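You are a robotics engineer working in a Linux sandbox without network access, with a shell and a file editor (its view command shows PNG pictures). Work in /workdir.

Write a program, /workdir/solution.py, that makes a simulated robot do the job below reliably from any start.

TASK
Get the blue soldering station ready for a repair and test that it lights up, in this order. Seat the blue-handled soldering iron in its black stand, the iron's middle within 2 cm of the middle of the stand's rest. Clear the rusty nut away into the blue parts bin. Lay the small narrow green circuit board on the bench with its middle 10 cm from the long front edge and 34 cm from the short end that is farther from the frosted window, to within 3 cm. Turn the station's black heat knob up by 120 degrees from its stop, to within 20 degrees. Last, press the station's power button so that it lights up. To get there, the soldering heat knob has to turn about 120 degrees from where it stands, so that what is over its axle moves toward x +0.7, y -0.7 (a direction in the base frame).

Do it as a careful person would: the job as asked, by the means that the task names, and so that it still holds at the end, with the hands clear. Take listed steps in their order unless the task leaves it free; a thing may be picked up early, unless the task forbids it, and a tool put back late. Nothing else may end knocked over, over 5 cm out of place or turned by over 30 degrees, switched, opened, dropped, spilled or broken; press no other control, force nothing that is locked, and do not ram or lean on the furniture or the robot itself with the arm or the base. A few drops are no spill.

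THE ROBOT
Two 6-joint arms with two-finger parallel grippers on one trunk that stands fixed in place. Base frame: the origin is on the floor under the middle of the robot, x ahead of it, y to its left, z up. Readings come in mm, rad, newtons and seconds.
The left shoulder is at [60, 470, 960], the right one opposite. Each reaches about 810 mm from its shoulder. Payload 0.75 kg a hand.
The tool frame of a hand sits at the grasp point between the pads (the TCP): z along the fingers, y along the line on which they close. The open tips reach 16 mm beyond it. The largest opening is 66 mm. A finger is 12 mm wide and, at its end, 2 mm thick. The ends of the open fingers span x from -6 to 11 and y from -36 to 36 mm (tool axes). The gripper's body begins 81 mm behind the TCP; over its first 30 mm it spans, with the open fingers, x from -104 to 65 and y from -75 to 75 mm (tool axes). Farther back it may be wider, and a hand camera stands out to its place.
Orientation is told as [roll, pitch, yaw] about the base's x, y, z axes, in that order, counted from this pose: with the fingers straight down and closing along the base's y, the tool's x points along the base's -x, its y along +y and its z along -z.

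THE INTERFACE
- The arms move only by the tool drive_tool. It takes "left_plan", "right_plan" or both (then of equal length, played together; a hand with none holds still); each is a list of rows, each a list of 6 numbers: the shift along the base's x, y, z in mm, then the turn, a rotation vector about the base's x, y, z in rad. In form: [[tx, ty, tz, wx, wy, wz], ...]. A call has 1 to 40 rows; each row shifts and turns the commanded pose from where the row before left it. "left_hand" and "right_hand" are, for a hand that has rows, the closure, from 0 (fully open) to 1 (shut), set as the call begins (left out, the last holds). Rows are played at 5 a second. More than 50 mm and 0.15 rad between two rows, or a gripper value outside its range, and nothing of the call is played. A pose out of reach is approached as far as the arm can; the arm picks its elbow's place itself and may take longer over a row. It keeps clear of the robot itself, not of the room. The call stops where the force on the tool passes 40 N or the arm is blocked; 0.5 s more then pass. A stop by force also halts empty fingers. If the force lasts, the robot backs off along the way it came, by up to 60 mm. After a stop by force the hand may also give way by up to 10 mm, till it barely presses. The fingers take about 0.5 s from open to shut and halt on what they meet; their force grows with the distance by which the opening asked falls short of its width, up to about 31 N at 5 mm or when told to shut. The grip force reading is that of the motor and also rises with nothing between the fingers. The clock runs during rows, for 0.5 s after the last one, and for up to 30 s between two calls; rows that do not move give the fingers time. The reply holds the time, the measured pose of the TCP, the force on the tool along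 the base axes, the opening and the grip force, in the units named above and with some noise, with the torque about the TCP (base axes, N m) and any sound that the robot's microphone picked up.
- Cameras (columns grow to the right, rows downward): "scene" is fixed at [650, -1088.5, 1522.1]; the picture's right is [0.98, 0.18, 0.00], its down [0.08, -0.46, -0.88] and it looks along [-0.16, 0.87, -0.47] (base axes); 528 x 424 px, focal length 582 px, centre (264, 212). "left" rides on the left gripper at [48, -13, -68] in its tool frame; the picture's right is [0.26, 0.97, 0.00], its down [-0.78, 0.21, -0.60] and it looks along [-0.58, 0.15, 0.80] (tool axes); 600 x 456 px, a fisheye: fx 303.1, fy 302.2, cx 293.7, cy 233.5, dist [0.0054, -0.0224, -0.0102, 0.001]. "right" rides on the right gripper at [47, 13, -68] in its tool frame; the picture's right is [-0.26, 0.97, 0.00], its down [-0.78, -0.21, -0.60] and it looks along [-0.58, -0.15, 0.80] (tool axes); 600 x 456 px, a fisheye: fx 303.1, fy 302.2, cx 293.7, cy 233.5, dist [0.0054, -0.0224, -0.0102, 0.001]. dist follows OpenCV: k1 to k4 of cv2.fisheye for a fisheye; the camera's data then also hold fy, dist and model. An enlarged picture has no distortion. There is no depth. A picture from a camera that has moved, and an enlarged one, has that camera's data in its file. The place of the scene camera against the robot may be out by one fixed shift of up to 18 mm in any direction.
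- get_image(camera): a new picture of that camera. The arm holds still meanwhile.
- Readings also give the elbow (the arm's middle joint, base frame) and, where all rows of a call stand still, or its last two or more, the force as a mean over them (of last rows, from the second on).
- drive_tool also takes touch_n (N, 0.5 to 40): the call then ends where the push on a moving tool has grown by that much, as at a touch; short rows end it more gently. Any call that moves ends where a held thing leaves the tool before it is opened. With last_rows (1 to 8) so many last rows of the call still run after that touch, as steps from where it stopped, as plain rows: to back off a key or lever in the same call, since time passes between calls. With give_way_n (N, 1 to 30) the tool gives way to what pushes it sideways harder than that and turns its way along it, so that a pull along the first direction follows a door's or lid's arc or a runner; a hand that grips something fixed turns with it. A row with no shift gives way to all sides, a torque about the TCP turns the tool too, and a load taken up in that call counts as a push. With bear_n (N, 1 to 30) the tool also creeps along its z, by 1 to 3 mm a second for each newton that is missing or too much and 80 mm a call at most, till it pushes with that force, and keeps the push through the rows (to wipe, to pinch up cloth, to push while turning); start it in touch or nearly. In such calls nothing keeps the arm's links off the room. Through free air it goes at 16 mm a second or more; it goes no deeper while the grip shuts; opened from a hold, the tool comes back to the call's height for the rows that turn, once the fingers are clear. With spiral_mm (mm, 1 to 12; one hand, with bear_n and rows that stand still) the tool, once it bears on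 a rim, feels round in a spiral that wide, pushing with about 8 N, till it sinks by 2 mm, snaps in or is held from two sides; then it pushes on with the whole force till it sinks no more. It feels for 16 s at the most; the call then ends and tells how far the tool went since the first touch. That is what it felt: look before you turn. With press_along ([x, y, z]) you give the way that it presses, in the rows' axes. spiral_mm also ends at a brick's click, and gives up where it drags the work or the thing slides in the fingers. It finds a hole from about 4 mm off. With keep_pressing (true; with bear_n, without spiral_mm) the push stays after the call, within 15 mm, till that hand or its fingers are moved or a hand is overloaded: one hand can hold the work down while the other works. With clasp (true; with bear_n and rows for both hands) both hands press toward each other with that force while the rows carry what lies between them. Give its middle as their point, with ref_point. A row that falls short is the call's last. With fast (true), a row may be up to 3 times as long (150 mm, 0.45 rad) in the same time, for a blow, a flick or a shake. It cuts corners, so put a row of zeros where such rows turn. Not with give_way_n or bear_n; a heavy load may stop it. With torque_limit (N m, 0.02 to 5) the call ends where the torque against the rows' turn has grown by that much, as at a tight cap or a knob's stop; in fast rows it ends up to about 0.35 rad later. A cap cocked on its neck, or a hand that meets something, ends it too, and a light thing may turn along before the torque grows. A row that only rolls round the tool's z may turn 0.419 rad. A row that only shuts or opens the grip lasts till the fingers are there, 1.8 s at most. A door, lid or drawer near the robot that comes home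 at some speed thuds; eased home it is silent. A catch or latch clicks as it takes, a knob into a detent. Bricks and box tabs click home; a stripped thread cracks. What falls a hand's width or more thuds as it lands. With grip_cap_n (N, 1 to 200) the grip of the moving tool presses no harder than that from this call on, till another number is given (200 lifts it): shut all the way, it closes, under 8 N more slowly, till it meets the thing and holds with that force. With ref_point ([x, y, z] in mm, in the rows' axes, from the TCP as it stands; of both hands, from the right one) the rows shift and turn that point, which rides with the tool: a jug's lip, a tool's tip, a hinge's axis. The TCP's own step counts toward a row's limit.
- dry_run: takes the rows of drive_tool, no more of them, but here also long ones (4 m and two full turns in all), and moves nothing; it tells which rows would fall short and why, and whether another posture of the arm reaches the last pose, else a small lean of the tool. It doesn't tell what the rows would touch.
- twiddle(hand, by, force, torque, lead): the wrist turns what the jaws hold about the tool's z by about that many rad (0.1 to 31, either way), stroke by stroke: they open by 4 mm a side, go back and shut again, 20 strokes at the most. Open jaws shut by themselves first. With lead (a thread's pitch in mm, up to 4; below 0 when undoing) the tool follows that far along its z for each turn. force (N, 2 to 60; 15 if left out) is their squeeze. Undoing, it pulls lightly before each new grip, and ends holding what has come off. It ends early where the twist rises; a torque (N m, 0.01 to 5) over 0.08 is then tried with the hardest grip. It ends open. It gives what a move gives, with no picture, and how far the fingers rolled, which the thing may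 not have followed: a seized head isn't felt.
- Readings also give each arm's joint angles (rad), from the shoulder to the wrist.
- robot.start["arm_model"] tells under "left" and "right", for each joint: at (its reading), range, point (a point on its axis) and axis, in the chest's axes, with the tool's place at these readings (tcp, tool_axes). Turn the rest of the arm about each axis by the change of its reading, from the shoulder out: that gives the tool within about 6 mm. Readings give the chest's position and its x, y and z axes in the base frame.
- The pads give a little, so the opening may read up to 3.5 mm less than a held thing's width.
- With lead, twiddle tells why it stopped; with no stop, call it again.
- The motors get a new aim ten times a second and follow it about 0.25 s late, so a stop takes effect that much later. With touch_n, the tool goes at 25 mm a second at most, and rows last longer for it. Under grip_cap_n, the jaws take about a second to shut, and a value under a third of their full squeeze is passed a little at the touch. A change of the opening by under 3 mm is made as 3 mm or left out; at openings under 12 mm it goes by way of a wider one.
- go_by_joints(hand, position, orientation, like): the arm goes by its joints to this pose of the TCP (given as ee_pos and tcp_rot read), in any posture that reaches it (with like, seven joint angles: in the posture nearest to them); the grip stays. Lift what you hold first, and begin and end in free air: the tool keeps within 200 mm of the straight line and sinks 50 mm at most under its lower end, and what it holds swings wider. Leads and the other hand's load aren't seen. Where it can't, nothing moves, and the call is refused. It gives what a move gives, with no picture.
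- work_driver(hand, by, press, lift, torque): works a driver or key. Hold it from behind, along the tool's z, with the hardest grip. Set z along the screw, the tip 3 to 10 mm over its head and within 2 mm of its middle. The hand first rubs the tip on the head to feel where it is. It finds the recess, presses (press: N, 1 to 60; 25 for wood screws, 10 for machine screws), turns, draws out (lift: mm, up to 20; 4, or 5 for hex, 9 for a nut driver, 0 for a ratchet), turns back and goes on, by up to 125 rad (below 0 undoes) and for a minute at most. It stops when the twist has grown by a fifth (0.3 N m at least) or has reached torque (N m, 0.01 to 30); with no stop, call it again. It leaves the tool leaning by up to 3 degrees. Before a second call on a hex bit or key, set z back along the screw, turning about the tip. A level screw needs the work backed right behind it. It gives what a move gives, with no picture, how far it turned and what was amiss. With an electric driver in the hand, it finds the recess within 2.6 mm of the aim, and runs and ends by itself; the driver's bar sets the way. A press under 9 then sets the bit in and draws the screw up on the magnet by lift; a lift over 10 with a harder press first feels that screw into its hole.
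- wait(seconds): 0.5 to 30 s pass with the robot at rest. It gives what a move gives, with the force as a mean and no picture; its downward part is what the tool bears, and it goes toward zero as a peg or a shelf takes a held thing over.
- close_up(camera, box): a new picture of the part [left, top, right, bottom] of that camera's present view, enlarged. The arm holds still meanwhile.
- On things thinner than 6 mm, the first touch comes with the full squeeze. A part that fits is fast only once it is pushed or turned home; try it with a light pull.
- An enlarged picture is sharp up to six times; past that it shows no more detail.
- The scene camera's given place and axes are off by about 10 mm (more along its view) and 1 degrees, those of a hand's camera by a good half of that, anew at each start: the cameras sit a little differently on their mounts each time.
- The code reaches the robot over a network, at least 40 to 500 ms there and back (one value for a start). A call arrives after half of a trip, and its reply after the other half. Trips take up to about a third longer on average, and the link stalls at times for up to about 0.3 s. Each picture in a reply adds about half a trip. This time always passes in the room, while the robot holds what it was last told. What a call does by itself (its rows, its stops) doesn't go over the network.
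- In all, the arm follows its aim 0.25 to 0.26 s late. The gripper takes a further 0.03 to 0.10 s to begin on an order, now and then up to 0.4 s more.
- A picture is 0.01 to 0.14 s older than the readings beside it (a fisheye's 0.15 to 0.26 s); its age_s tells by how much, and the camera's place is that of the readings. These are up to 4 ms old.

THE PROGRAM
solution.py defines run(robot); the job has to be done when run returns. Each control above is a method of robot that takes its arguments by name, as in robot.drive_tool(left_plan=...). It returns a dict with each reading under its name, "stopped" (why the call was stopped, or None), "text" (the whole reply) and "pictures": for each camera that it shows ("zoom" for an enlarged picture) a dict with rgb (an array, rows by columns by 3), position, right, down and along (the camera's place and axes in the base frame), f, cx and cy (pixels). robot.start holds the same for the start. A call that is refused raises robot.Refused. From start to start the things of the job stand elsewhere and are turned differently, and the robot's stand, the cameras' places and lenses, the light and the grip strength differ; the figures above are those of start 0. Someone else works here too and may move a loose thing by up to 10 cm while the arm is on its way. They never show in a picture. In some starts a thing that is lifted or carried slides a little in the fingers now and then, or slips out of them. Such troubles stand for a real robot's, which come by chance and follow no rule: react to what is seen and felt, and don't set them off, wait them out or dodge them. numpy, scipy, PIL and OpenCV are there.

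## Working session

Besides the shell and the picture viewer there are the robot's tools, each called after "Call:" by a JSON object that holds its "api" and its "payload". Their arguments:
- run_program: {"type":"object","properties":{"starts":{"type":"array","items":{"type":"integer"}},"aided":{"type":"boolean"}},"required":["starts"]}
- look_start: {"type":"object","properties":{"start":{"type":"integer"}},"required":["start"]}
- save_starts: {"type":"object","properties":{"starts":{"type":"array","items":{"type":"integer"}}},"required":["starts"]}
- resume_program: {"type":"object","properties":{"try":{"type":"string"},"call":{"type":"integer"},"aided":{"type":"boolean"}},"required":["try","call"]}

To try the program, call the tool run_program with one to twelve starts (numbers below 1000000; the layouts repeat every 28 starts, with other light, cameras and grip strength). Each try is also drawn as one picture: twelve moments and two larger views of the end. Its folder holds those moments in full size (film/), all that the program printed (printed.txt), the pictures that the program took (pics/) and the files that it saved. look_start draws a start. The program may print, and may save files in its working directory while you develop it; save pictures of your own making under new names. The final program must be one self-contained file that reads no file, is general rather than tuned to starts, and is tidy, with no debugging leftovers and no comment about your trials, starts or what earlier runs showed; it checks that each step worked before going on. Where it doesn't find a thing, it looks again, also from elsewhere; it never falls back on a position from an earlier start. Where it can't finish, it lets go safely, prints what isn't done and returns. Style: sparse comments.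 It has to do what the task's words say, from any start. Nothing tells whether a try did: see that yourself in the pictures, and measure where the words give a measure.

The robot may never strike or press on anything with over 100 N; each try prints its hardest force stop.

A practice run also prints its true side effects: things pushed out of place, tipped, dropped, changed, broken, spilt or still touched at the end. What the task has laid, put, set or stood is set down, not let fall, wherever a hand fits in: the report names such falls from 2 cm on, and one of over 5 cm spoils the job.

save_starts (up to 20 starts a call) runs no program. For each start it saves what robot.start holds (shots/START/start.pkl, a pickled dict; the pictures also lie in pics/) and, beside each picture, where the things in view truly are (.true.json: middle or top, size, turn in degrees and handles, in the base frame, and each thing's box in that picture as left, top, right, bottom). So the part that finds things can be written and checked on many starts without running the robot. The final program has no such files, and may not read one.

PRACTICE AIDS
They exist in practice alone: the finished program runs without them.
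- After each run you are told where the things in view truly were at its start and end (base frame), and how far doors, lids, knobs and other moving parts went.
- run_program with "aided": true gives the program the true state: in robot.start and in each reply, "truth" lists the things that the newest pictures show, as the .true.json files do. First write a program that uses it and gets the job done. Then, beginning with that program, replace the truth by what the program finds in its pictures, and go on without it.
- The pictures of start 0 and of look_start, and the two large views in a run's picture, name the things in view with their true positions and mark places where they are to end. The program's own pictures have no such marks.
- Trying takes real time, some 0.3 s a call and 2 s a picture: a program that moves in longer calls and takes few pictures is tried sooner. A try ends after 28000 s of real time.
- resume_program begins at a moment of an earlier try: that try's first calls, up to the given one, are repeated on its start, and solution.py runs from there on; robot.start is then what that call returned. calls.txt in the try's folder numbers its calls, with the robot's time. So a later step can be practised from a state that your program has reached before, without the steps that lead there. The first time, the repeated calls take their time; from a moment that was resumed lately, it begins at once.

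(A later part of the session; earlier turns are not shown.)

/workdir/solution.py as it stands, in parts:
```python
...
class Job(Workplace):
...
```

View /workdir/runs/041_start1120/film.png

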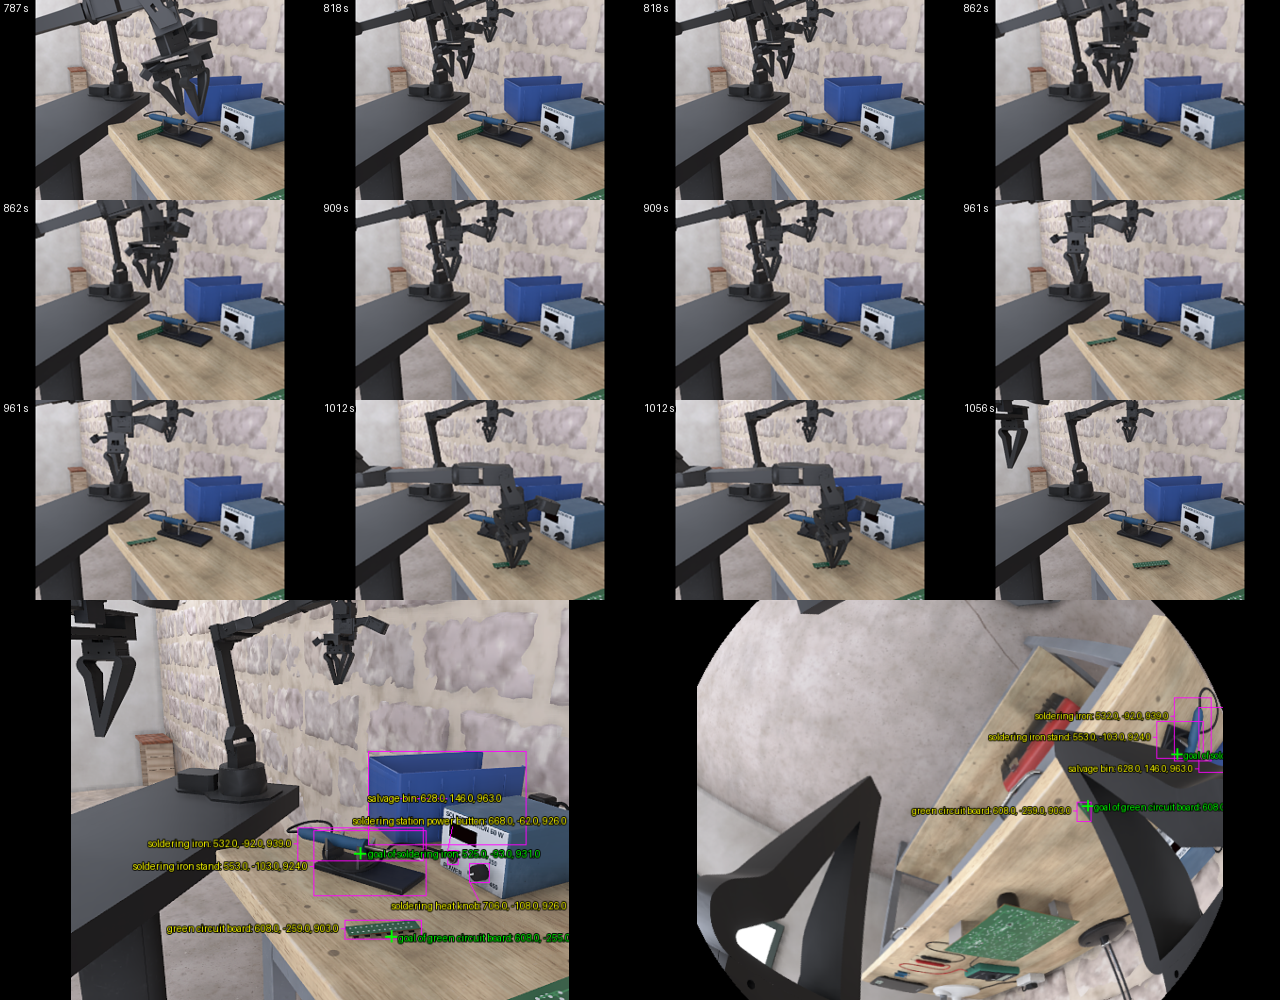

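```bash
cd /workdir && grep -v "move right\|locate\|TRUTH" runs/041_start1120/trace.txt | cut -c1-170 | head -70; grep TRUTH runs/041_start1120/trace.txt | sed 's/.*ircuit board//' | uniq; ls runs/041_start1120/film runs/041_start1120/pics | head -60
```

```text
16 find bin True [ 71.4 402.3  62. ] yaw 77 q 0.94 seen 1.00 moved None
16 find stand True [164.6 158.9  31. ] yaw 27 q 0.65 seen 1.00 moved None
17 ##### scan
18   gap 66.0 -> 65.8 0.0
30 find bin True [ 69.8 402.2  62. ] yaw 78 q 0.96 seen 1.00 moved [-1.6 -0.1  0. ]
30 find stand True [164.6 158.9  31. ] yaw 27 q 0.84 seen 0.61 moved [0. 0. 0.]
30 find iron True [170. 164.  40.] yaw 31 q 0.91 seen 1.00 moved [-1.1 -3.   1. ]
30 find circuit board False [152.9  99.    3.5] yaw 93 q 0.00 seen 0.00 moved [0. 0. 0.]
30 ##### lay_board
30 board_way cost 42.7 gap 44 z [-0.1  2.4 -9.7] x [ 0.5 -9.7 -2.4]
31   gap 44 -> 43.8 0.1
33 find circuit board False [152.9  99.    3.5] yaw 93 q 0.00 seen 0.00 moved [0. 0. 0.]
33 ##### hunt circuit board
35 find circuit board False [152.9  99.    3.5] yaw 93 q 0.00 seen 0.00 moved [0. 0. 0.]
37 find circuit board False [152.9  99.    3.5] yaw 93 q 0.00 seen 0.00 moved [0. 0. 0.]
39 find circuit board False [152.9  99.    3.5] yaw 93 q 0.00 seen 0.00 moved [0. 0. 0.]
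41 find circuit board False [152.9  99.    3.5] yaw 93 q 0.00 seen 0.00 moved [0. 0. 0.]
43 find circuit board False [152.9  99.    3.5] yaw 93 q 0.00 seen 0.00 moved [0. 0. 0.]
45 find circuit board False [152.9  99.    3.5] yaw 93 q 0.00 seen 0.00 moved [0. 0. 0.]
47 find circuit board False [152.9  99.    3.5] yaw 93 q 0.00 seen 0.00 moved [0. 0. 0.]
47 find circuit board True [154.7  84.4  12. ] yaw 90 q 1.18 seen 1.00 FALLEN moved [  1.8 -14.6   8.5]
47 board_way cost 42.9 gap 44 z [-0.   2.4 -9.7] x [ 0.  -9.7 -2.4]
49 find circuit board False [154.7  84.4  12. ] yaw 90 q 1.18 seen 1.00 FALLEN moved [0. 0. 0.]
49 ##### hunt circuit board
51 find circuit board False [154.7  84.4  12. ] yaw 90 q 1.18 seen 1.00 FALLEN moved [0. 0. 0.]
53 find circuit board False [154.7  84.4  12. ] yaw 90 q 1.18 seen 1.00 FALLEN moved [0. 0. 0.]
55 find circuit board False [154.7  84.4  12. ] yaw 90 q 1.18 seen 1.00 FALLEN moved [0. 0. 0.]
57 find circuit board False [154.7  84.4  12. ] yaw 90 q 1.18 seen 1.00 FALLEN moved [0. 0. 0.]
59 find circuit board False [154.7  84.4  12. ] yaw 90 q 1.18 seen 1.00 FALLEN moved [0. 0. 0.]
61 find circuit board False [154.7  84.4  12. ] yaw 90 q 1.18 seen 1.00 FALLEN moved [0. 0. 0.]
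63 find circuit board False [154.7  84.4  12. ] yaw 90 q 1.18 seen 1.00 FALLEN moved [0. 0. 0.]
63 find circuit board True [154.7  85.4  12. ] yaw 90 q 1.17 seen 1.00 FALLEN moved [-0.  1.  0.]
68   gap 0 -> 5.6 26.3
68 snared True near -1 gate 1.0
68 ##### stow
68 snared True near -1 gate 1.0
68 ##### slide
70   gap 23.6 -> 23.8 0.0
71 ##### review
71 ##### scan
72   gap 66.0 -> 66.1 0.1
84 find bin True [ 70.8 402.   62. ] yaw 78 q 0.96 seen 1.00 moved [ 1.  -0.2  0. ]
84 find stand True [164.2 158.4  31. ] yaw 28 q 0.86 seen 0.59 moved [-0.3 -0.4  0. ]
84 find iron True [170. 164.  40.] yaw 31 q 0.91 seen 1.00 moved [0. 0. 0.]
84 find circuit board True [175.4  47.3   3.5] yaw -91 q 0.92 seen 1.00 moved [-5.5 -2.  -8.8]
84 iron_offset [7.7 2.2 9. ] strayed 1 ('q 0.91', 'dir', array([10. ,  0.5,  0. ]))
84 board_way cost 1.2 gap 44 z [ 0.   1.2 -9.9] x [-0.1 -9.9 -1.2]
85   gap 44 -> 44.1 0.1
87 find circuit board True [174.9  47.3   3.5] yaw -91 q 0.91 seen 1.00 moved [-0.5  0.   0. ]
91   gap 0 -> 18.9 25.8
91 snared False near 86 gate 0.0
92 lay_way cost 1.8 gap 34 z [ 0.3  1.2 -9.9] x [-2.5 -9.6 -1.3]
94 load circuit board was [ 5.8 -0.  12.8] now [ 5.8 -0.  12.8] turn [0. 0. 0.] q 0.00 KEPT
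97   gap 34 -> 33.9 0.0
98 ##### review
98 ##### scan
99   gap 66.0 -> 65.8 0.2
111 find bin True [ 70.3 402.1  62. ] yaw 77 q 0.96 seen 1.00 moved [-0.5  0.1  0. ]
111 find stand True [165.6 159.1  31. ] yaw 28 q 0.87 seen 0.60 moved [1.3 0.7 0. ]
111 find iron True [170.  164.   39.6] yaw 31 q 0.92 seen 1.00 moved [ 0.   0.  -0.5]
111 find circuit board True [340.8 100.9   3.5] yaw -105 q 0.89 seen 1.00 moved [ 0.   0.  -0.6]
111 iron_offset [6.2 2.2 8.5] strayed 1 ('q 0.92', 'dir', array([10. ,  0.5, -0.1]))
calls 113 real 305 cpu 35
 [461.0, -137.0, 916.0] 48.0 [900.0, 932.0]
 [453.0, -180.0, 903.0] 44.0 [900.0, 907.0]
 [610.0, -257.0, 936.0] 30.0 [932.0, 939.0]
 [608.0, -259.0, 903.0] 30.0 [900.0, 907.0]
runs/041_start1120/film:
00_787s.png
01_818s.png
02_818s.png
03_862s.png
04_862s.png
05_909s.png
06_909s.png
07_961s.png
08_961s.png
09_1012s.png
10_1012s.png
11_1056s.png

runs/041_start1120/pics:
361_left.json
361_left.png
362_right.json
362_right.png
368_right.json
368_right.png
370_right.json
370_right.png
372_right.json
372_right.png
374_right.json
374_right.png
376_right.json
376_right.png
377_scene.json
377_scene.png
380_right.json
380_right.png
382_right.json
382_right.png
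384_right.json
384_right.png
386_right.json
386_right.png
388_right.json
388_right.png
390_right.json
390_right.png
393_right.json
393_right.png
396_right.json
396_right.png
398_right.json
398_right.png
400_right.json
400_right.png
402_right.json
402_right.png
404_right.json
404_right.png
406_right.json
406_right.png
408_right.json
408_right.png
410_right.json
```

Call:
{"api": "resume_program", "payload": {"try": "034_start2032", "call": 137, "aided": true}}

```text
start 2032: the program ran to its end; ended at 733 s after 152 calls; force stops 0; side effects: none; picture: runs/042_start2032/film.png
truly, at the start (base frame, mm): soldering iron middle [530.0, -343.0, 911.0], turned -45.0 degrees; iron stand top [400.0, -141.0, 931.0], turned 139.0 degrees; rusty nut middle [457.0, -61.0, 906.0], turned 38.0 degrees; salvage bin middle [566.0, 113.0, 962.0], turned 135.0 degrees; green circuit board middle [383.0, -57.0, 903.0], turned 45.0 degrees; soldering heat knob middle [635.0, -109.0, 926.0], turned to 0.0 degrees (shut 0.0, open 240.0); soldering station power button middle [597.0, -62.0, 926.0], slid to -0.0 (shut 0.0, open 2.0); soldering iron stand middle [380.0, -164.0, 924.0], turned 139.0 degrees; soldering iron lead middle [445.0, -162.0, 904.0]
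truly, at the end (base frame, mm): soldering iron middle [396.0, -169.0, 941.0], turned -134.0 degrees; iron stand top [398.0, -160.0, 931.0], turned 127.0 degrees; rusty nut middle [292.0, -69.0, 906.0], turned 38.0 degrees; salvage bin middle [566.0, 113.0, 962.0], turned 135.0 degrees; green circuit board middle [411.0, -60.0, 942.0], turned -145.0 degrees; soldering heat knob middle [635.0, -109.0, 926.0], turned to 0.0 degrees (shut 0.0, open 240.0); soldering station power button middle [597.0, -62.0, 926.0], slid to -0.0 (shut 0.0, open 2.0); soldering iron stand middle [374.0, -178.0, 924.0], turned 127.0 degrees; soldering iron lead middle [460.0, -88.0, 928.0]
truly, parts that move: soldering heat knob turns from 0 (shut) to 240 (open) degrees: 0 at the start, 0 to 0 on the way, 0 at the end; soldering station power button slides from 0 (shut) to 2 (open) mm: -0 at the start, -0 to -0 on the way, -0 at the end; left test bench drawer slides from 0 (shut) to 415 (open) mm: 0 at the start, 0 to 0 on the way, 0 at the end
```

```bash
cd /workdir && grep -v "move right\|locate\|TRUTH" runs/042_start2032/trace.txt | cut -c1-170 | head -110; grep TRUTH runs/042_start2032/trace.txt | awk '{n=$1; sub(/.*ircuit board/,""); if ($0!=p) print n,$0; p=$0}'
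```

```text
16 find bin True [101.6 386.2  62. ] yaw 90 q 0.95 seen 0.94 moved None
16 find stand True [158.7  84.7  31. ] yaw -85 q 0.82 seen 1.00 moved None
17 ##### scan
18   gap 66.0 -> 65.5 0.0
30 find bin True [100.6 385.2  62. ] yaw 90 q 0.97 seen 1.00 moved [-1. -1.  0.]
30 find stand True [159.5  84.7  31. ] yaw -86 q 0.83 seen 0.73 moved [0.7 0.1 0. ]
30 find iron True [158.5  93.4  46.9] yaw -88 q 0.81 seen 1.00 moved [-2.9 -1.5 -1.1]
30 find circuit board False [ 97.3 142.6   3.5] yaw 122 q 0.00 seen 0.00 moved [0. 0. 0.]
30 find nut True [32.6 63.7  6. ] yaw 51 q 0.72 seen 1.00 moved [-2.1  0.   0. ]
30 ##### lay_board
30 board_way cost 48.2 gap 37 z [  0.   0. -10.] x [ 5.3 -8.5  0. ]
31   gap 37 -> 37.4 0.1
33 find circuit board False [ 97.3 142.6   3.5] yaw 122 q 0.00 seen 0.00 moved [0. 0. 0.]
33 ##### hunt circuit board
35 find circuit board False [ 97.3 142.6   3.5] yaw 122 q 0.00 seen 0.00 moved [0. 0. 0.]
37 find circuit board False [ 97.3 142.6   3.5] yaw 122 q 0.00 seen 0.00 moved [0. 0. 0.]
39 find circuit board False [ 97.3 142.6   3.5] yaw 122 q 0.00 seen 0.00 moved [0. 0. 0.]
41 find circuit board False [ 97.3 142.6   3.5] yaw 122 q 0.00 seen 0.00 moved [0. 0. 0.]
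43 find circuit board False [ 97.3 142.6   3.5] yaw 122 q 0.00 seen 0.00 moved [0. 0. 0.]
45 find circuit board False [ 97.3 142.6   3.5] yaw 122 q 0.00 seen 0.00 moved [0. 0. 0.]
47 find circuit board False [ 97.3 142.6   3.5] yaw 122 q 0.00 seen 0.00 moved [0. 0. 0.]
47 find circuit board True [ 94.3 123.2  12. ] yaw 121 q 0.67 seen 1.00 FALLEN moved [ -3.1 -19.4   8.5]
47 board_way cost 51.6 gap 44 z [-0.6  1.  -9.9] x [ 5.1 -8.5 -1.2]
48   gap 44 -> 43.5 0.0
52 find circuit board False [ 94.3 123.2  12. ] yaw 121 q 0.67 seen 1.00 FALLEN moved [0. 0. 0.]
52 ##### hunt circuit board
54 find circuit board False [ 94.3 123.2  12. ] yaw 121 q 0.67 seen 1.00 FALLEN moved [0. 0. 0.]
56 find circuit board False [ 94.3 123.2  12. ] yaw 121 q 0.67 seen 1.00 FALLEN moved [0. 0. 0.]
58 find circuit board False [ 94.3 123.2  12. ] yaw 121 q 0.67 seen 1.00 FALLEN moved [0. 0. 0.]
60 find circuit board False [ 94.3 123.2  12. ] yaw 121 q 0.67 seen 1.00 FALLEN moved [0. 0. 0.]
62 find circuit board False [ 94.3 123.2  12. ] yaw 121 q 0.67 seen 1.00 FALLEN moved [0. 0. 0.]
64 find circuit board False [ 94.3 123.2  12. ] yaw 121 q 0.67 seen 1.00 FALLEN moved [0. 0. 0.]
66 find circuit board False [ 94.3 123.2  12. ] yaw 121 q 0.67 seen 1.00 FALLEN moved [0. 0. 0.]
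66 find circuit board True [ 93.8 124.1  12. ] yaw 121 q 0.62 seen 1.00 FALLEN moved [-0.5  0.9  0. ]
71   gap 0 -> 5.3 30.8
71 snared True near -3 gate 1.0
71 ##### stow
71 snared True near -3 gate 1.0
71 ##### slide
73   gap 23.3 -> 23.4 0.0
74 ##### review
74 ##### scan
75   gap 66.0 -> 65.7 0.0
87 find bin True [101.6 386.2  62. ] yaw 90 q 0.97 seen 1.00 moved [1. 1. 0.]
87 find stand True [160.2  84.8  31. ] yaw -86 q 0.78 seen 0.77 moved [0.8 0.  0. ]
87 find iron True [162.5 106.   42.9] yaw -71 q 0.80 seen 1.00 moved [ 3.9 12.7 -3.9]
87 find circuit board False [ 70.1 141.7  11.6] yaw 121 q 0.00 seen 0.00 FALLEN moved [0. 0. 0.]
87 find nut True [32.6 63.7  6. ] yaw 51 q 0.71 seen 1.00 moved [0. 0. 0.]
87 iron_offset [-21.1   3.6  11.9] strayed 1 ('q 0.80', 'dir', array([9.1, 2.5, 3.3]))
87 ##### scan
88   gap 66.0 -> 65.7 0.1
100 find bin True [101.6 385.7  62. ] yaw 90 q 0.97 seen 1.00 moved [-0.  -0.5  0. ]
100 find stand True [160.   84.8  31. ] yaw -86 q 0.91 seen 0.84 moved [-0.3 -0.   0. ]
100 find iron True [162.5 105.9  42.5] yaw -71 q 0.80 seen 1.00 moved [ 0.  -0.1 -0.4]
100 find circuit board False [ 70.1 141.7  11.6] yaw 121 q 0.00 seen 0.00 FALLEN moved [0. 0. 0.]
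100 find nut True [32.6 63.7  6. ] yaw 51 q 0.70 seen 1.00 moved [0. 0. 0.]
100 iron_offset [-21.    3.8  11.5] strayed 1 ('q 0.80', 'dir', array([9.1, 2.6, 3.2]))
100 ##### seat_iron
100 iron_way cost 75.0 gap 50 z [ 2.  -0.5 -9.8] x [ 3.6 -9.3  1.2]
101   gap 50 -> 49.8 0.1
103 find iron True [162.2 105.3  42.7] yaw -71 q 0.81 seen 1.00 moved [-0.3 -0.6  0.2]
106   gap 0 -> 24.5 31.4
106 seat_way cost 1.8 gap 36 z [-0.2  3.2 -9.5] x [ 0.5 -9.5 -3.2]
108 load iron was [14.9 -0.   6.8] now [ 8.9 -0.   1.3] turn [ 0.  21.2  0. ] q 0.72 
108 ##### hunt stand
110 load iron was [ 8.9 -0.   1.3] now [ 8.  -0.   0.6] turn [-0.   4.6 -0. ] q 0.81 
110 find stand True [171.8  81.4  31. ] yaw -98 q 0.90 seen 0.69 moved [11.9 -3.3  0. ]
110 seat_way cost 27.1 gap 36 z [ 0.8  5.9 -8.1] x [-1.1 -8.  -5.9]
112 load iron was [ 8.  -0.   0.6] now [10.1 -0.  -0.4] turn [0.  6.9 0. ] q 0.64 
112 seat_way cost 33.7 gap 36 z [ 0.8  5.7 -8.2] x [-1.1 -8.1 -5.8]
114 load iron was [10.1 -0.  -0.4] now [10.1 -0.  -0.4] turn [0. 0. 0.] q 0.64 KEPT
119   gap 36 -> 36.3 0.0
120 ##### scan
121   gap 66.0 -> 65.9 0.0
133 find bin True [101.6 386.2  62. ] yaw 90 q 0.97 seen 1.00 moved [0.  0.5 0. ]
133 find stand True [170.3  73.9  31. ] yaw -98 q 0.72 seen 0.62 moved [-1.5 -7.5  0. ]
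133 find iron True [175.5  64.9  40.9] yaw -88 q 0.84 seen 1.00 moved [ 5.7 -3.4  5. ]
133 find circuit board False [ 70.1 141.7  11.6] yaw 121 q 0.00 seen 0.00 FALLEN moved [0. 0. 0.]
133 find nut True [32.6 63.7  6. ] yaw 51 q 0.72 seen 1.00 moved [0. 0. 0.]
133 iron_offset [8.3 6.4 9.9] strayed 16 ('q 0.84', 'dir', array([ 9.9,  1.6, -0.1]))
133 board_way cost 2.4 gap 44 z [ -0.   0. -10.] x [-5.1  8.6  0. ]
134   gap 44 -> 44.1 0.0
136 find circuit board False [ 70.1 141.7  11.6] yaw 121 q 0.00 seen 0.00 FALLEN moved [0. 0. 0.]
136 ##### hunt circuit board
139 find circuit board False [ 70.1 141.7  11.6] yaw 121 q 0.00 seen 0.00 FALLEN moved [0. 0. 0.]
141 find circuit board False [ 70.1 141.7  11.6] yaw 121 q 0.00 seen 0.00 FALLEN moved [0. 0. 0.]
143 find circuit board False [ 70.1 141.7  11.6] yaw 121 q 0.00 seen 0.00 FALLEN moved [0. 0. 0.]
145 find circuit board False [ 70.1 141.7  11.6] yaw 121 q 0.00 seen 0.00 FALLEN moved [0. 0. 0.]
147 find circuit board False [ 70.1 141.7  11.6] yaw 121 q 0.00 seen 0.00 FALLEN moved [0. 0. 0.]
149 find circuit board False [ 70.1 141.7  11.6] yaw 121 q 0.00 seen 0.00 FALLEN moved [0. 0. 0.]
151 find circuit board False [ 70.1 141.7  11.6] yaw 121 q 0.00 seen 0.00 FALLEN moved [0. 0. 0.]
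151 find circuit board False [ 70.1 141.7  11.6] yaw 121 q 0.00 seen 0.00 FALLEN moved [0. 0. 0.]
Stopped the circuit board is not in sight
calls 153 real 499 cpu 62
1  [382.0, -67.0, 915.0] 77.0 [900.0, 929.0]
77  [371.0, -46.0, 914.0] 87.0 [900.0, 928.0]
108  [397.0, -58.0, 938.0] 118.0 [900.0, 976.0]
110  [423.0, -128.0, 1003.0] -102.0 [959.0, 1046.0]
112  [417.0, -53.0, 951.0] -167.0 [907.0, 995.0]
114  [419.0, -49.0, 947.0] -171.0 [904.0, 991.0]
123  [411.0, -60.0, 942.0] -145.0 [900.0, 984.0]
```

View /workdir/runs/042_start2032/film.png

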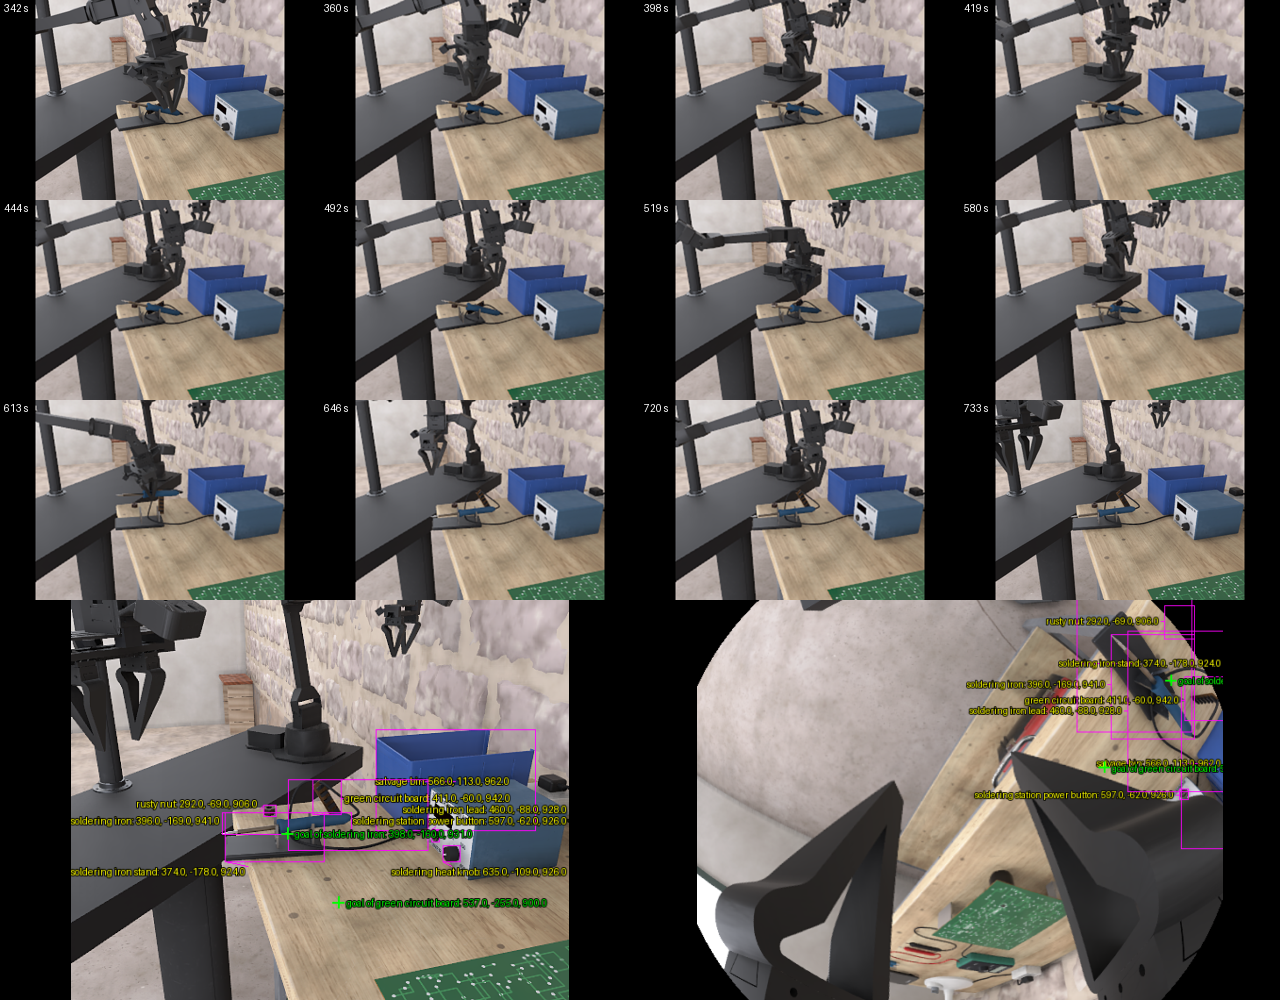

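```bash
cd /workdir
cat >> solution.py <<'E'

Job.snared=lambda s,arm: False
E
python3 -c "exec(open('solution.py').read())"
```

```text
(no output)
```

Call:
{"api": "resume_program", "payload": {"try": "036_start1120", "call": 311, "aided": true}}

```text
start 1120: the program ran to its end; ended at 1065 s after 115 calls; force stops 0; side effects: none; picture: runs/043_start1120/film.png
truly, at the start (base frame, mm): soldering iron middle [568.0, -285.0, 911.0], turned -44.0 degrees; iron stand top [514.0, -97.0, 931.0], turned -107.0 degrees; rusty nut middle [449.0, -9.0, 906.0], turned 21.0 degrees; salvage bin middle [628.0, 146.0, 962.0], turned 123.0 degrees; green circuit board middle [405.0, -1.0, 903.0], turned 45.0 degrees; soldering heat knob middle [706.0, -108.0, 926.0], turned to 0.0 degrees (shut 0.0, open 240.0); soldering station power button middle [668.0, -62.0, 926.0], slid to -0.0 (shut 0.0, open 2.0); soldering iron lead middle [527.0, -86.0, 910.0]; soldering iron stand middle [542.0, -105.0, 924.0], turned -107.0 degrees
truly, at the end (base frame, mm): soldering iron middle [532.0, -92.0, 939.0], turned -13.0 degrees; iron stand top [525.0, -93.0, 931.0], turned -109.0 degrees; salvage bin middle [628.0, 146.0, 963.0], turned 123.0 degrees; green circuit board middle [607.0, -258.0, 903.0], turned 30.0 degrees; soldering heat knob middle [706.0, -108.0, 926.0], turned to 0.0 degrees (shut 0.0, open 240.0); soldering station power button middle [668.0, -62.0, 926.0], slid to -0.0 (shut 0.0, open 2.0); soldering iron stand middle [553.0, -103.0, 924.0], turned -109.0 degrees
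truly, parts that move: soldering heat knob turns from 0 (shut) to 240 (open) degrees: 0 at the start, 0 to 0 on the way, 0 at the end; soldering station power button slides from 0 (shut) to 2 (open) mm: -0 at the start, -0 to -0 on the way, -0 at the end; left test bench drawer slides from 0 (shut) to 415 (open) mm: 0 at the start, 0 to 0 on the way, 0 at the end
```

```bash
cd /workdir && grep -v "move right\|locate\|TRUTH" runs/043_start1120/trace.txt | cut -c1-170 | sed -n 28,60p; grep TRUTH runs/043_start1120/trace.txt | awk '{n=$1; sub(/.*ircuit board/,""); if ($0!=p) print n,$0; p=$0}'; dev/build.sh; cat src/e_cell.py
```

```text
57 find circuit board False [154.7  84.6  12. ] yaw 90 q 1.18 seen 1.00 FALLEN moved [0. 0. 0.]
59 find circuit board False [154.7  84.6  12. ] yaw 90 q 1.18 seen 1.00 FALLEN moved [0. 0. 0.]
61 find circuit board False [154.7  84.6  12. ] yaw 90 q 1.18 seen 1.00 FALLEN moved [0. 0. 0.]
63 find circuit board False [154.7  84.6  12. ] yaw 90 q 1.18 seen 1.00 FALLEN moved [0. 0. 0.]
63 find circuit board True [154.7  84.6  12. ] yaw 90 q 1.18 seen 1.00 FALLEN moved [0. 0. 0.]
68   gap 0 -> 5.6 26.3
68 ##### stow
69 ##### set_down
74   gap 24 -> 22.4 0.1
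75 ##### review
75 ##### scan
76   gap 66.0 -> 66.1 0.1
88 find bin True [ 69.5 402.2  62. ] yaw 78 q 0.96 seen 1.00 moved [-0.8  1.2  0. ]
88 find stand True [164.1 158.3  31. ] yaw 27 q 0.85 seen 0.57 moved [-0.4 -0.2  0. ]
88 find iron True [169.8 164.3  38.5] yaw 31 q 0.91 seen 1.00 moved [-0.2  0.4  0. ]
88 find circuit board True [205.   59.1   3.5] yaw -87 q 0.91 seen 1.00 moved [-4.5 -1.5 -7.3]
88 iron_offset [7.8 2.7 7.5] strayed 1 ('q 0.91', 'dir', array([10. ,  0.7, -0.1]))
88 board_way cost 1.3 gap 44 z [-0.1  1.2 -9.9] x [ 0.5 -9.9 -1.2]
89   gap 44 -> 44.1 0.1
91 find circuit board True [205.   59.1   3.5] yaw -87 q 0.91 seen 1.00 moved [0. 0. 0.]
94   gap 0 -> 18.9 25.7
95 lay_way cost 2.0 gap 34 z [ 0.3  1.2 -9.9] x [-2.5 -9.6 -1.3]
97 load circuit board was [ 6.5 -0.  12.7] now [ 6.5 -0.  12.7] turn [0. 0. 0.] q 0.00 KEPT
100   gap 34 -> 33.9 0.0
101 ##### review
101 ##### scan
102   gap 66.0 -> 65.8 0.1
114 find bin True [ 69.9 401.7  62. ] yaw 77 q 0.96 seen 1.00 moved [ 0.4 -0.6  0. ]
114 find stand True [165.  158.7  31. ] yaw 27 q 0.85 seen 0.59 moved [0.9 0.5 0. ]
114 find iron True [170. 164.  39.] yaw 31 q 0.92 seen 1.00 moved [ 0.2 -0.4  0.4]
114 find circuit board True [339.8 100.9   3.5] yaw -105 q 0.89 seen 1.00 moved [ 0.   0.  -0.3]
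114 iron_offset [6.9 2.3 8. ] strayed 1 ('q 0.92', 'dir', array([10. ,  0.6,  0. ]))
calls 116 real 305 cpu 37
1  [461.0, -137.0, 916.0] 48.0 [900.0, 932.0]
71  [484.0, -195.0, 944.0] 50.0 [930.0, 959.0]
78  [482.0, -192.0, 903.0] 48.0 [900.0, 907.0]
97  [609.0, -259.0, 933.0] 30.0 [929.0, 936.0]
104  [607.0, -258.0, 903.0] 30.0 [900.0, 907.0]


# ---------------------------------------------------------------- the workplace

NAMES = {IRON: "iron", STAND: "stand", NUT: "nut", BOARD: "circuit board", BIN: "bin", STATION: "station"}
# The height at which a thing is sought in the plan view, and the least quality of a fit that counts.
SOUGHT = {IRON: (11, 0.4), STAND: (8, 0.6), NUT: (6, 0.35), BOARD: (7, 0.5), BIN: (50, 0.55), STATION: (95, 0.5)}
# Places to look from, in rounds: how far before the station, to its left and over the bench, and the hand's turn.
SURVEY = [[(235, -60, 195, 0), (130, 30, 180, 0), (240, 150, 190, 0), (170, 235, 180, 0.25)],
          [(290, 220, 220, -0.4), (280, 40, 220, 0.4)], [(200, -120, 200, 0.5), (200, 80, 170, -0.5)]]
# Bench places from which every part of the lead shows at least three times: along, deep, the hand's turn in degrees, height.
SCAN = [(200, 0, 70, 200), (20, 0, 90, 200), (80, 100, 110, 200), (200, 150, 130, 250), (200, 200, 50, 200), (20, 200, 50, 200)]
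MISLEADING = {IRON: (STATION, BIN), STAND: (IRON,), NUT: (STAND,), BOARD: (IRON, NUT)}
FORMS = {NUT: (NUT, NUT_ON_EDGE), BOARD: (BOARD, BOARD_UPTURNED)}


class Way:
    """A pose of the hand, the opening for it, and the offset from which it is approached in a straight line."""

    def __init__(self, cost, p, R, gap, back, swing=(0, 0, 0)):
        self.cost, self.p, self.R, self.gap, self.back, self.swing = cost, p, R, gap, back, np.array(swing, float)

    def at(self, share):
        return self.p + share * self.back, Rotation.from_rotvec(share * self.swing).as_matrix() @ self.R

    def follow(self, old, new):
        """Keep the pose relative to a thing that turns out to stand elsewhere."""
        alike = [new.R @ rz(2 * np.pi * k / new.shape.sides) @ old.R.T for k in range(new.shape.sides)]
        swing = max(alike, key=np.trace)
        self.p, self.R = new.p + swing @ (self.p - old.p), swing @ self.R

    def allow_for(self, old, new):
        """Keep the load's pose although it turns out to lie differently in the hand."""
        goal = old.held_by(self.p, self.R)
        self.R = goal.R @ new.R.T
        self.p = goal.p - self.R @ new.p


def strain(q):
    return 15 * max(0, 0.85 - q[2]) + 20 * max(0, q[4] - 2.05) + 10 * max(0, 0.5 - q[4])


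class Workplace:
    """What is known of the bench, and how the arms get about on it."""

    def __init__(self, robot):
        self.robot = robot
        self.left, self.right = Arm(robot, "left"), Arm(robot, "right")
        self.things, self.views, self.lead = {}, [], None
        self.corner = self.axes = self.grain = self.home = None
        self.loose, self.missing, self.working = [BIN, STAND, IRON, NUT, BOARD], [], self.right

    def spot(self, along, deep, high=0.0):
        return self.corner + self.axes @ [along, deep, high]

    def heading(self, degrees):
        """A direction counted from the bench's front edge."""
        return bearing(self.axes[:, 0]) + np.radians(degrees)

    def vantage(self, arm, point, heading, height=180):
        """The most upright hand that looks at this point of the bench from that height."""
        point = np.array([*point[:2], TOP])
        outward = unit((point - SHOULDER[arm.side]) * [1, 1, 0])
        for bend, swing, tilt in itertools.product((0.75, 0.45), (0, 0.4, -0.4), degrees(0, 48, 3)):
            R = turn(np.cross(outward, UP), tilt) @ hand_rot(heading + swing)
            q = arm.solve(point - R @ [-20, 0, height / np.cos(tilt)], R)
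            if q is not None and q[2] > bend and q[4] < 2.1 and (arm.load is None or abs(q[5] - arm.q[5]) < 2):
                return q
        raise Trouble("a place to look from is out of reach")

    def sight_station(self, arm):
        """Look round from high up till the station shows."""
        shots = []
        for x, y, heading in ((350, -200, 45), (350, -200, 10), (350, -200, 80), (420, -280, 45), (330, -100, 25)):
            arm.jump(np.array([x, y, 1170.0]), hand_rot(np.radians(heading)))
            shots.append(arm.snap())
            arm.camera.learn_tint([shot[0] for shot in shots])
            station = search(STATION, [arm.view(shots[-1])], lambda X: True, SOUGHT[STATION][0])
            if station and station.quality > SOUGHT[STATION][1]:
                return station, shots[-1]
        raise Trouble("the station is not in sight")

    def survey(self):
        """Map the bench's grain and find its edges, with more pictures if the first ones do not do."""
        arm = self.right
        station, *shots = self.sight_station(arm)
        facing = bearing(station.R[:, 0])
        for places in SURVEY:
            for out, aside, high, swing in places:
                arm.follow(arm.glide(arm.q, self.vantage(arm, station.world([-out, aside, 0]), facing + swing, high)))
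                shots.append(arm.snap())
            if not arm.calibrate(shots):
                continue
            self.views, n = [arm.view(shot) for shot in shots], len(shots)
            shared = np.kron(np.ones((n, n)), offset_doubt(arm.side, arm.read, 0.05, 3))
            if align(self.views, shared + np.eye(6 * n) * 0.004**2, (25, 8, 4))[1] < 0.4:
                continue
            station = fit(station, self.views)
            if bench := find_bench(self.views, station):
                break
        else:
            raise Trouble("the bench cannot be made out")
        arm.offset, arm.doubt, arm.checked_at = self.views[-1].offset, np.eye(6) * 0.003**2, arm.read
        self.grain, self.things[STATION], (self.corner, self.axes) = merge_grain(self.views), station, bench
        for shape in self.loose:
            self.find(shape, self.views)

    def wake_left(self):
        """Calibrate the left camera and find its place on the bench's map."""
        arm = self.left
        self.hand_over(arm)
        arm.jump(np.array([350, 250, 1170.0]), hand_rot(-np.pi / 4))
        shots = [arm.snap()]
        for place, swing, high in (((30, 230), 0, 205), ((70, 110), 15, 180), ((110, 170), -25, 190), ((60, 60), 45, 210)):
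            arm.follow(arm.glide(arm.q, self.vantage(arm, self.spot(*place), self.heading(swing), high)))
            shots.append(arm.snap())
            if len(shots) > 2 and arm.calibrate(shots):
                views = [view for view in map(arm.view, shots[:0:-1]) if self.locate(arm, view)]
                if len(views) > 1:
                    self.views += views
                    return
        raise Trouble("the left camera does not know the bench")

    def locate(self, arm, view):
        moved = np.linalg.norm(view.q - arm.checked_at)
        doubt = arm.doubt + offset_doubt(arm.side, view.q, 0.003 + 0.012 * moved, 0.7 + 2.5 * moved)
        known = np.trace(arm.doubt) < 0.04**2
        for reaches in [(10, 4)] * int(known) + [(45, 12, 4)]:
            view.place(arm.offset)
            new_doubt, agreed = align([view], doubt, reaches, self.grain)
            if agreed > 0.4:
                arm.offset, arm.doubt, arm.checked_at = view.offset, new_doubt, view.q
                return True
        view.place(arm.offset)
        return False

    def look(self, arm):
        view = arm.view(arm.snap())
        self.locate(arm, view)
        if arm.load is not None:
            self.check_load(arm, view)
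            view = without(view, [arm.load.held_by(*arm.pose)])
        self.views.append(view)
        return view

    def check_load(self, arm, view):
        """See how far the load has slid or swung between the pads; one picture does not tell how deep it lies."""
        (p, R), shape = arm.pose, arm.load.shape
        guess = arm.load.held_by(p, R)
        moves = [[*R[:, 0], 0, 0, 0], [*np.cross(R[:, 1], guess.p - p) / 50, *R[:, 1] / 50]]
        thing, still = (fit(guess, [self.apart(view, shape)], moves[:1 if shape.kind is NUT else 2], step) for step in (4.0, 0.0))
        if thing.quality > SOUGHT[shape.kind][1] and thing.seen > 0.3 and thing.score > 1.04 * still.score:
            arm.load = Thing(shape, (thing.p - p) @ R, R.T @ thing.R, quality=thing.quality)

    def apart(self, view, shape):
        """The view without the things that could pass for this one, or that lie on it."""
        return without(view, [self.things[other] for other in MISLEADING.get(shape, ()) if other in self.things])

    def find(self, shape, views, reach=160, forms=None):
        """Update a thing that stands on the bench, within reach of its last place, from these views; whether it was seen."""
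        height, least = SOUGHT[shape]
        old, deepest = self.things.get(shape), 520 if shape is BIN else 380
        views = [self.apart(view, shape) for view in views]
        others = [self.things[other] for other in (STATION, BIN) if other in self.things and other is not shape]

        def allowed(X):
            at = (X - self.corner) @ self.axes
            inside = (at[..., 0] > -10) & (at[..., 0] < 600) & (at[..., 1] > -10) & (at[..., 1] < deepest)
            near = np.any([np.linalg.norm(X - view.p, axis=-1) < 360 + 2 * shape.radius for view in views], 0)
            if old:
                near &= np.linalg.norm((X - old.p)[..., :2], axis=-1) < reach
            return inside & near & ~np.any([np.all([hidden_by(t, view.p, X) for view in views], 0) for t in others], 0)

        if shape is IRON and old and self.home and np.linalg.norm(old.p - self.things[STAND].p) < 110:
            thing = fit_raised(old, self.things[STAND], views)
            raised = thing.p[2] > TOP + 17
            if raised and thing.quality > 0.6 and thing.seen > 0.3:
                self.things[IRON] = thing
                return True
            if raised and len(views) == 1:
                return False
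        for form in forms or FORMS.get(shape, [shape]):
            guess = old and Thing(form, [*old.p[:2], TOP + form.height], rz(bearing(old.R[:, 0])))
            thing = guess and fit(guess, views)
            still = old and np.linalg.norm(thing.p - guess.p) < 8
            found = [thing] if old and thing.seen > (0.12 if still else 0.5) else []
            if not found or not still or thing.quality < least + 0.15:
                thing = search(form, views, allowed, height)
                found += [thing] if thing and thing.seen > 0.5 and allowed(thing.p) else []
            if shape in (STAND, IRON) and self.home:
                found = [thing if thing.R[:, 0] @ old.R[:, 0] > 0 else reverse(thing, views) for thing in found]
            if found := [thing for thing in found if thing.quality > least]:
                thing = max(found, key=lambda thing: thing.score)
                self.things[shape] = headed(thing, views) if shape is IRON and not self.home else thing
                return True
        return False

    def hunt(self, arm, shape):
        """Look for a thing from more and more places."""
        views, facing = [], bearing(-arm.pose[1][:, 0]) if arm.load else self.heading(90 if arm is self.right else 0)
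        places = [self.things[shape].p + rz(facing) @ [0, s * (40 + 0.65 * shape.radius), 0] for s in (-1, 1) if shape in self.things]
        places += [self.spot(*place) for place in ((100, 60), (100, 190), (300, 50), (280, 190), (450, 120))[:5 if arm is self.right else 2]]
        for place, swing in zip(places, itertools.cycle((0.2, -0.2))):
            self.travel(arm, self.vantage(arm, place, facing + swing))
            views.append(self.look(arm))
            if self.find(shape, views[-2:], 160 if len(views) < 3 else np.inf):
                return
        # On its edge the board shows so faintly that it takes all of these views.
        if shape is not BOARD or not self.find(shape, views, forms=[BOARD_ON_EDGE]):
            raise Trouble(f"the {NAMES[shape]} is not in sight")

    def scan(self, keep=False):
        """Look over the bench afresh, and trace the lead."""
        arm, self.views = self.right, self.views if keep else []
        arm.set_gap(OPEN)
        for along, deep, swing, high in SCAN:
            self.travel(arm, self.vantage(arm, self.spot(along, deep), self.heading(swing), high), floor=140)
            self.look(arm)
        self.missing = [shape for shape in self.loose if not self.find(shape, self.views)]
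        X = trace_lead(self.views, self.corner, self.axes, list(self.things.values()))
        X = X[distance_to(self.things[STATION], X, [((0, -70, -30), (300, 55, 200))]) > 0]
        if NUT in self.loose and NUT not in self.missing:
            X = skirting(X, self.things[NUT])
        if IRON not in self.missing:
            X = np.concatenate([X, self.things[IRON].world(np.outer(np.arange(-125, -102, 4), [1, 0, 0]))])
        self.lead = cKDTree(X) if len(X) else None

    def make_sure(self, *shapes):
        for shape in shapes:
            if shape in self.missing:
                self.hunt(self.right, shape)

    def near_lead(self, thing):
        """How near to a thing the lead passes, seen from above."""
        if self.lead is None:
            return np.inf
        return distance_to(thing, self.lead.data * [1, 1, 0] + thing.p[2] * UP).min()

    def snare(self, p, R, gap):
        """From 0 to 1, how surely the lead runs between the fingers, so that the closed hand would carry it off."""
        if self.lead is None:
            return 0
        X, width = (self.lead.data - p) @ R, np.where(self.lead.data[:, 2] < TOP + 9, 10, 14)
        between = (np.abs(X[:, 1]) < gap / 2 + 3) & (X[:, 2] > -75) & (X[:, 2] < 20)
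        return min(1, (width - np.abs(X[:, 0] - 4.5))[between].max(initial=0) / 6)

    def shove(self, start, end):
        """How far fingers that go this way over the bench would push the lead before them."""
        X, low = np.linspace(start, end, 16), self.lead.data[self.lead.data[:, 2] < TOP + 45]
        distance = np.linalg.norm((X[:, None] - low)[..., :2], axis=-1).min(1, initial=50)
        hit = distance < min(distance[0] - 2, 14)
        return np.linalg.norm(end - X[hit.argmax()]) * hit.any()

    def balls(self, arm, path, gap):
        balls = hand_balls(arm.side, round(gap))
        if arm.load is not None:
            held = np.concatenate([padded(low, high, min(high - low) / 2) for low, high in arm.load.shape.solids])
            balls = np.concatenate([balls, np.c_[arm.load.world(held[:, :3]), held[:, 3]]])
        links = [chain(arm.side, q) for q in path]
        X = np.array([np.concatenate([p + balls[:, :3] @ R.T, np.linspace(wrist, elbow, 7)]) for elbow, wrist, p, R in links])
        return X, np.r_[balls[:, 3], [35] * 7], len(hand_balls(arm.side, round(gap)))

    def clearance(self, arm, path, gap, skip=(), rests_on=(), floor=None):
        """For each pose, the least distance to solid things, and that to the lead."""
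        X, radius, own = self.balls(arm, path, gap)
        height = X[..., 2] - radius - TOP
        bulky = radius > 7.5
        bulky[own:-7] = False
        solid = height[:, bulky].min(1)
        far_end = np.maximum(490 - (X - self.corner) @ self.axes[:, 0] - radius, height - 50)
        solid = np.minimum(solid, far_end[:, bulky].min(1))
        for shape, thing in self.things.items():
            if shape not in skip and (arm.load is None or shape is not arm.load.shape.kind):
                distance = distance_to(thing, X, thing.shape.solids[int(shape is floor):]) - radius
                solid = np.minimum(solid, (distance[:, :own] if shape in rests_on else distance).min(1))
        lead = np.full(len(X), 30.0)
        if self.lead is not None and (arm.load is None or arm.load.shape not in (IRON, STAND)):
            lead = np.minimum(lead, (self.lead.query(X, distance_upper_bound=65)[0] - radius).min(1))
        return solid, lead

    def crowding(self, arm, path, gap, **contacts):
        solid, lead = (distance.min() for distance in self.clearance(arm, path, gap, **contacts))
        return max(0, 14 - solid) ** 2 / 10 + 40 * (solid < 0) + 1.3 * max(0, 9 - lead)

    def best_way(self, arm, ways, **contacts):
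        """The cheapest of the ways, counting in the arm's strain and what the hand would come near."""
        ranked, best = [], None
        for way in ways:
            q = arm.solve(way.p, way.R)
            if q is not None:
                way.cost += strain(q) + (40 * self.snare(way.p, way.R, way.gap) if arm.load is None else 0)
                ranked.append((way, q))
        for way, q in sorted(ranked, key=lambda pair: pair[0].cost):
            if best and way.cost >= best.cost:
                break
            path = [arm.solve(*way.at(share)) for share in np.linspace(0, 1, 2 + int(np.linalg.norm(way.back) / 13))]
            if any(q is None for q in path) or best and way.cost + self.crowding(arm, [q], way.gap, **contacts) >= best.cost:
                continue
            way.cost += max(self.crowding(arm, path, way.gap, **contacts), self.crowding(arm, [q], min(way.gap, 20), **contacts))
            best = way if not best or way.cost < best.cost else best
        return best

    def park(self, arm):
        self.travel(arm, nearest(arm.side, SHOULDER[arm.side] * [1, 0.9, 1] + [290, 0, 185], hand_rot(0)), floor=140)

    def hand_over(self, arm):
        """Take the other hand out of this one's way."""
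        if self.working is not arm:
            self.park(self.working)
            self.working = arm

    def travel(self, arm, goal, within=np.inf, floor=0):
        """Go to these joint angles, swinging up from the shoulder no higher than the way requires."""

        def raised(q, level):
            for _ in range(3):
                X, radius, _ = self.balls(arm, [q], arm.gap)
                lack = TOP + level - (X[0, :, 2] - radius).min()
                q = q - [0, max(lack, 0) / np.hypot(*(X[0, 0] - SHOULDER[arm.side])[:2]), 0, 0, 0, 0]
            return q

        self.hand_over(arm)
        for _ in range(1 if arm.load else 3):
            start, routes = arm.q, []
            for level in [level for level in (12, 35, 60, 85, 110, 140, 170, 200) if level >= floor]:
                middle = [raised(q, level) for q in [start] + arm.glide(start, goal)]
                path = arm.glide(start, middle[0], 15) + middle + arm.glide(middle[-1], goal, 15)
                solid, lead = self.clearance(arm, path, arm.gap)
                lack = max(0, min(16, solid[0] - 1, solid[-1] - 1) - solid.min()) * 3
                lack += max(0, min(12, lead[0] - 1, lead[-1] - 1) - lead.min())
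                routes.append((lack + level / 100, path))
                if lack == 0:
                    break
            stopped = arm.follow(min(routes, key=lambda route: route[0])[1], within)
            if not stopped or self.lost(arm):
                return
        raise Trouble(f"the {arm.side} arm is held up: {stopped}")

    def approach(self, arm, way):
        self.travel(arm, nearest(arm.side, *way.at(1)), within=5)

    def lost(self, arm):
        return arm.load is not None and (arm.gap < 4.5 and arm.load.shape is not STAND or arm.squeeze < 5)

    def straight(self, arm, *poses, step=8, **options):
        path, start = [], arm.pose
        for pose in poses:
            path += arm.line(start, pose, step) or arm.glide(path[-1] if path else arm.q, nearest(arm.side, *pose), step)
            start = pose
        return arm.follow(path, **options)
```

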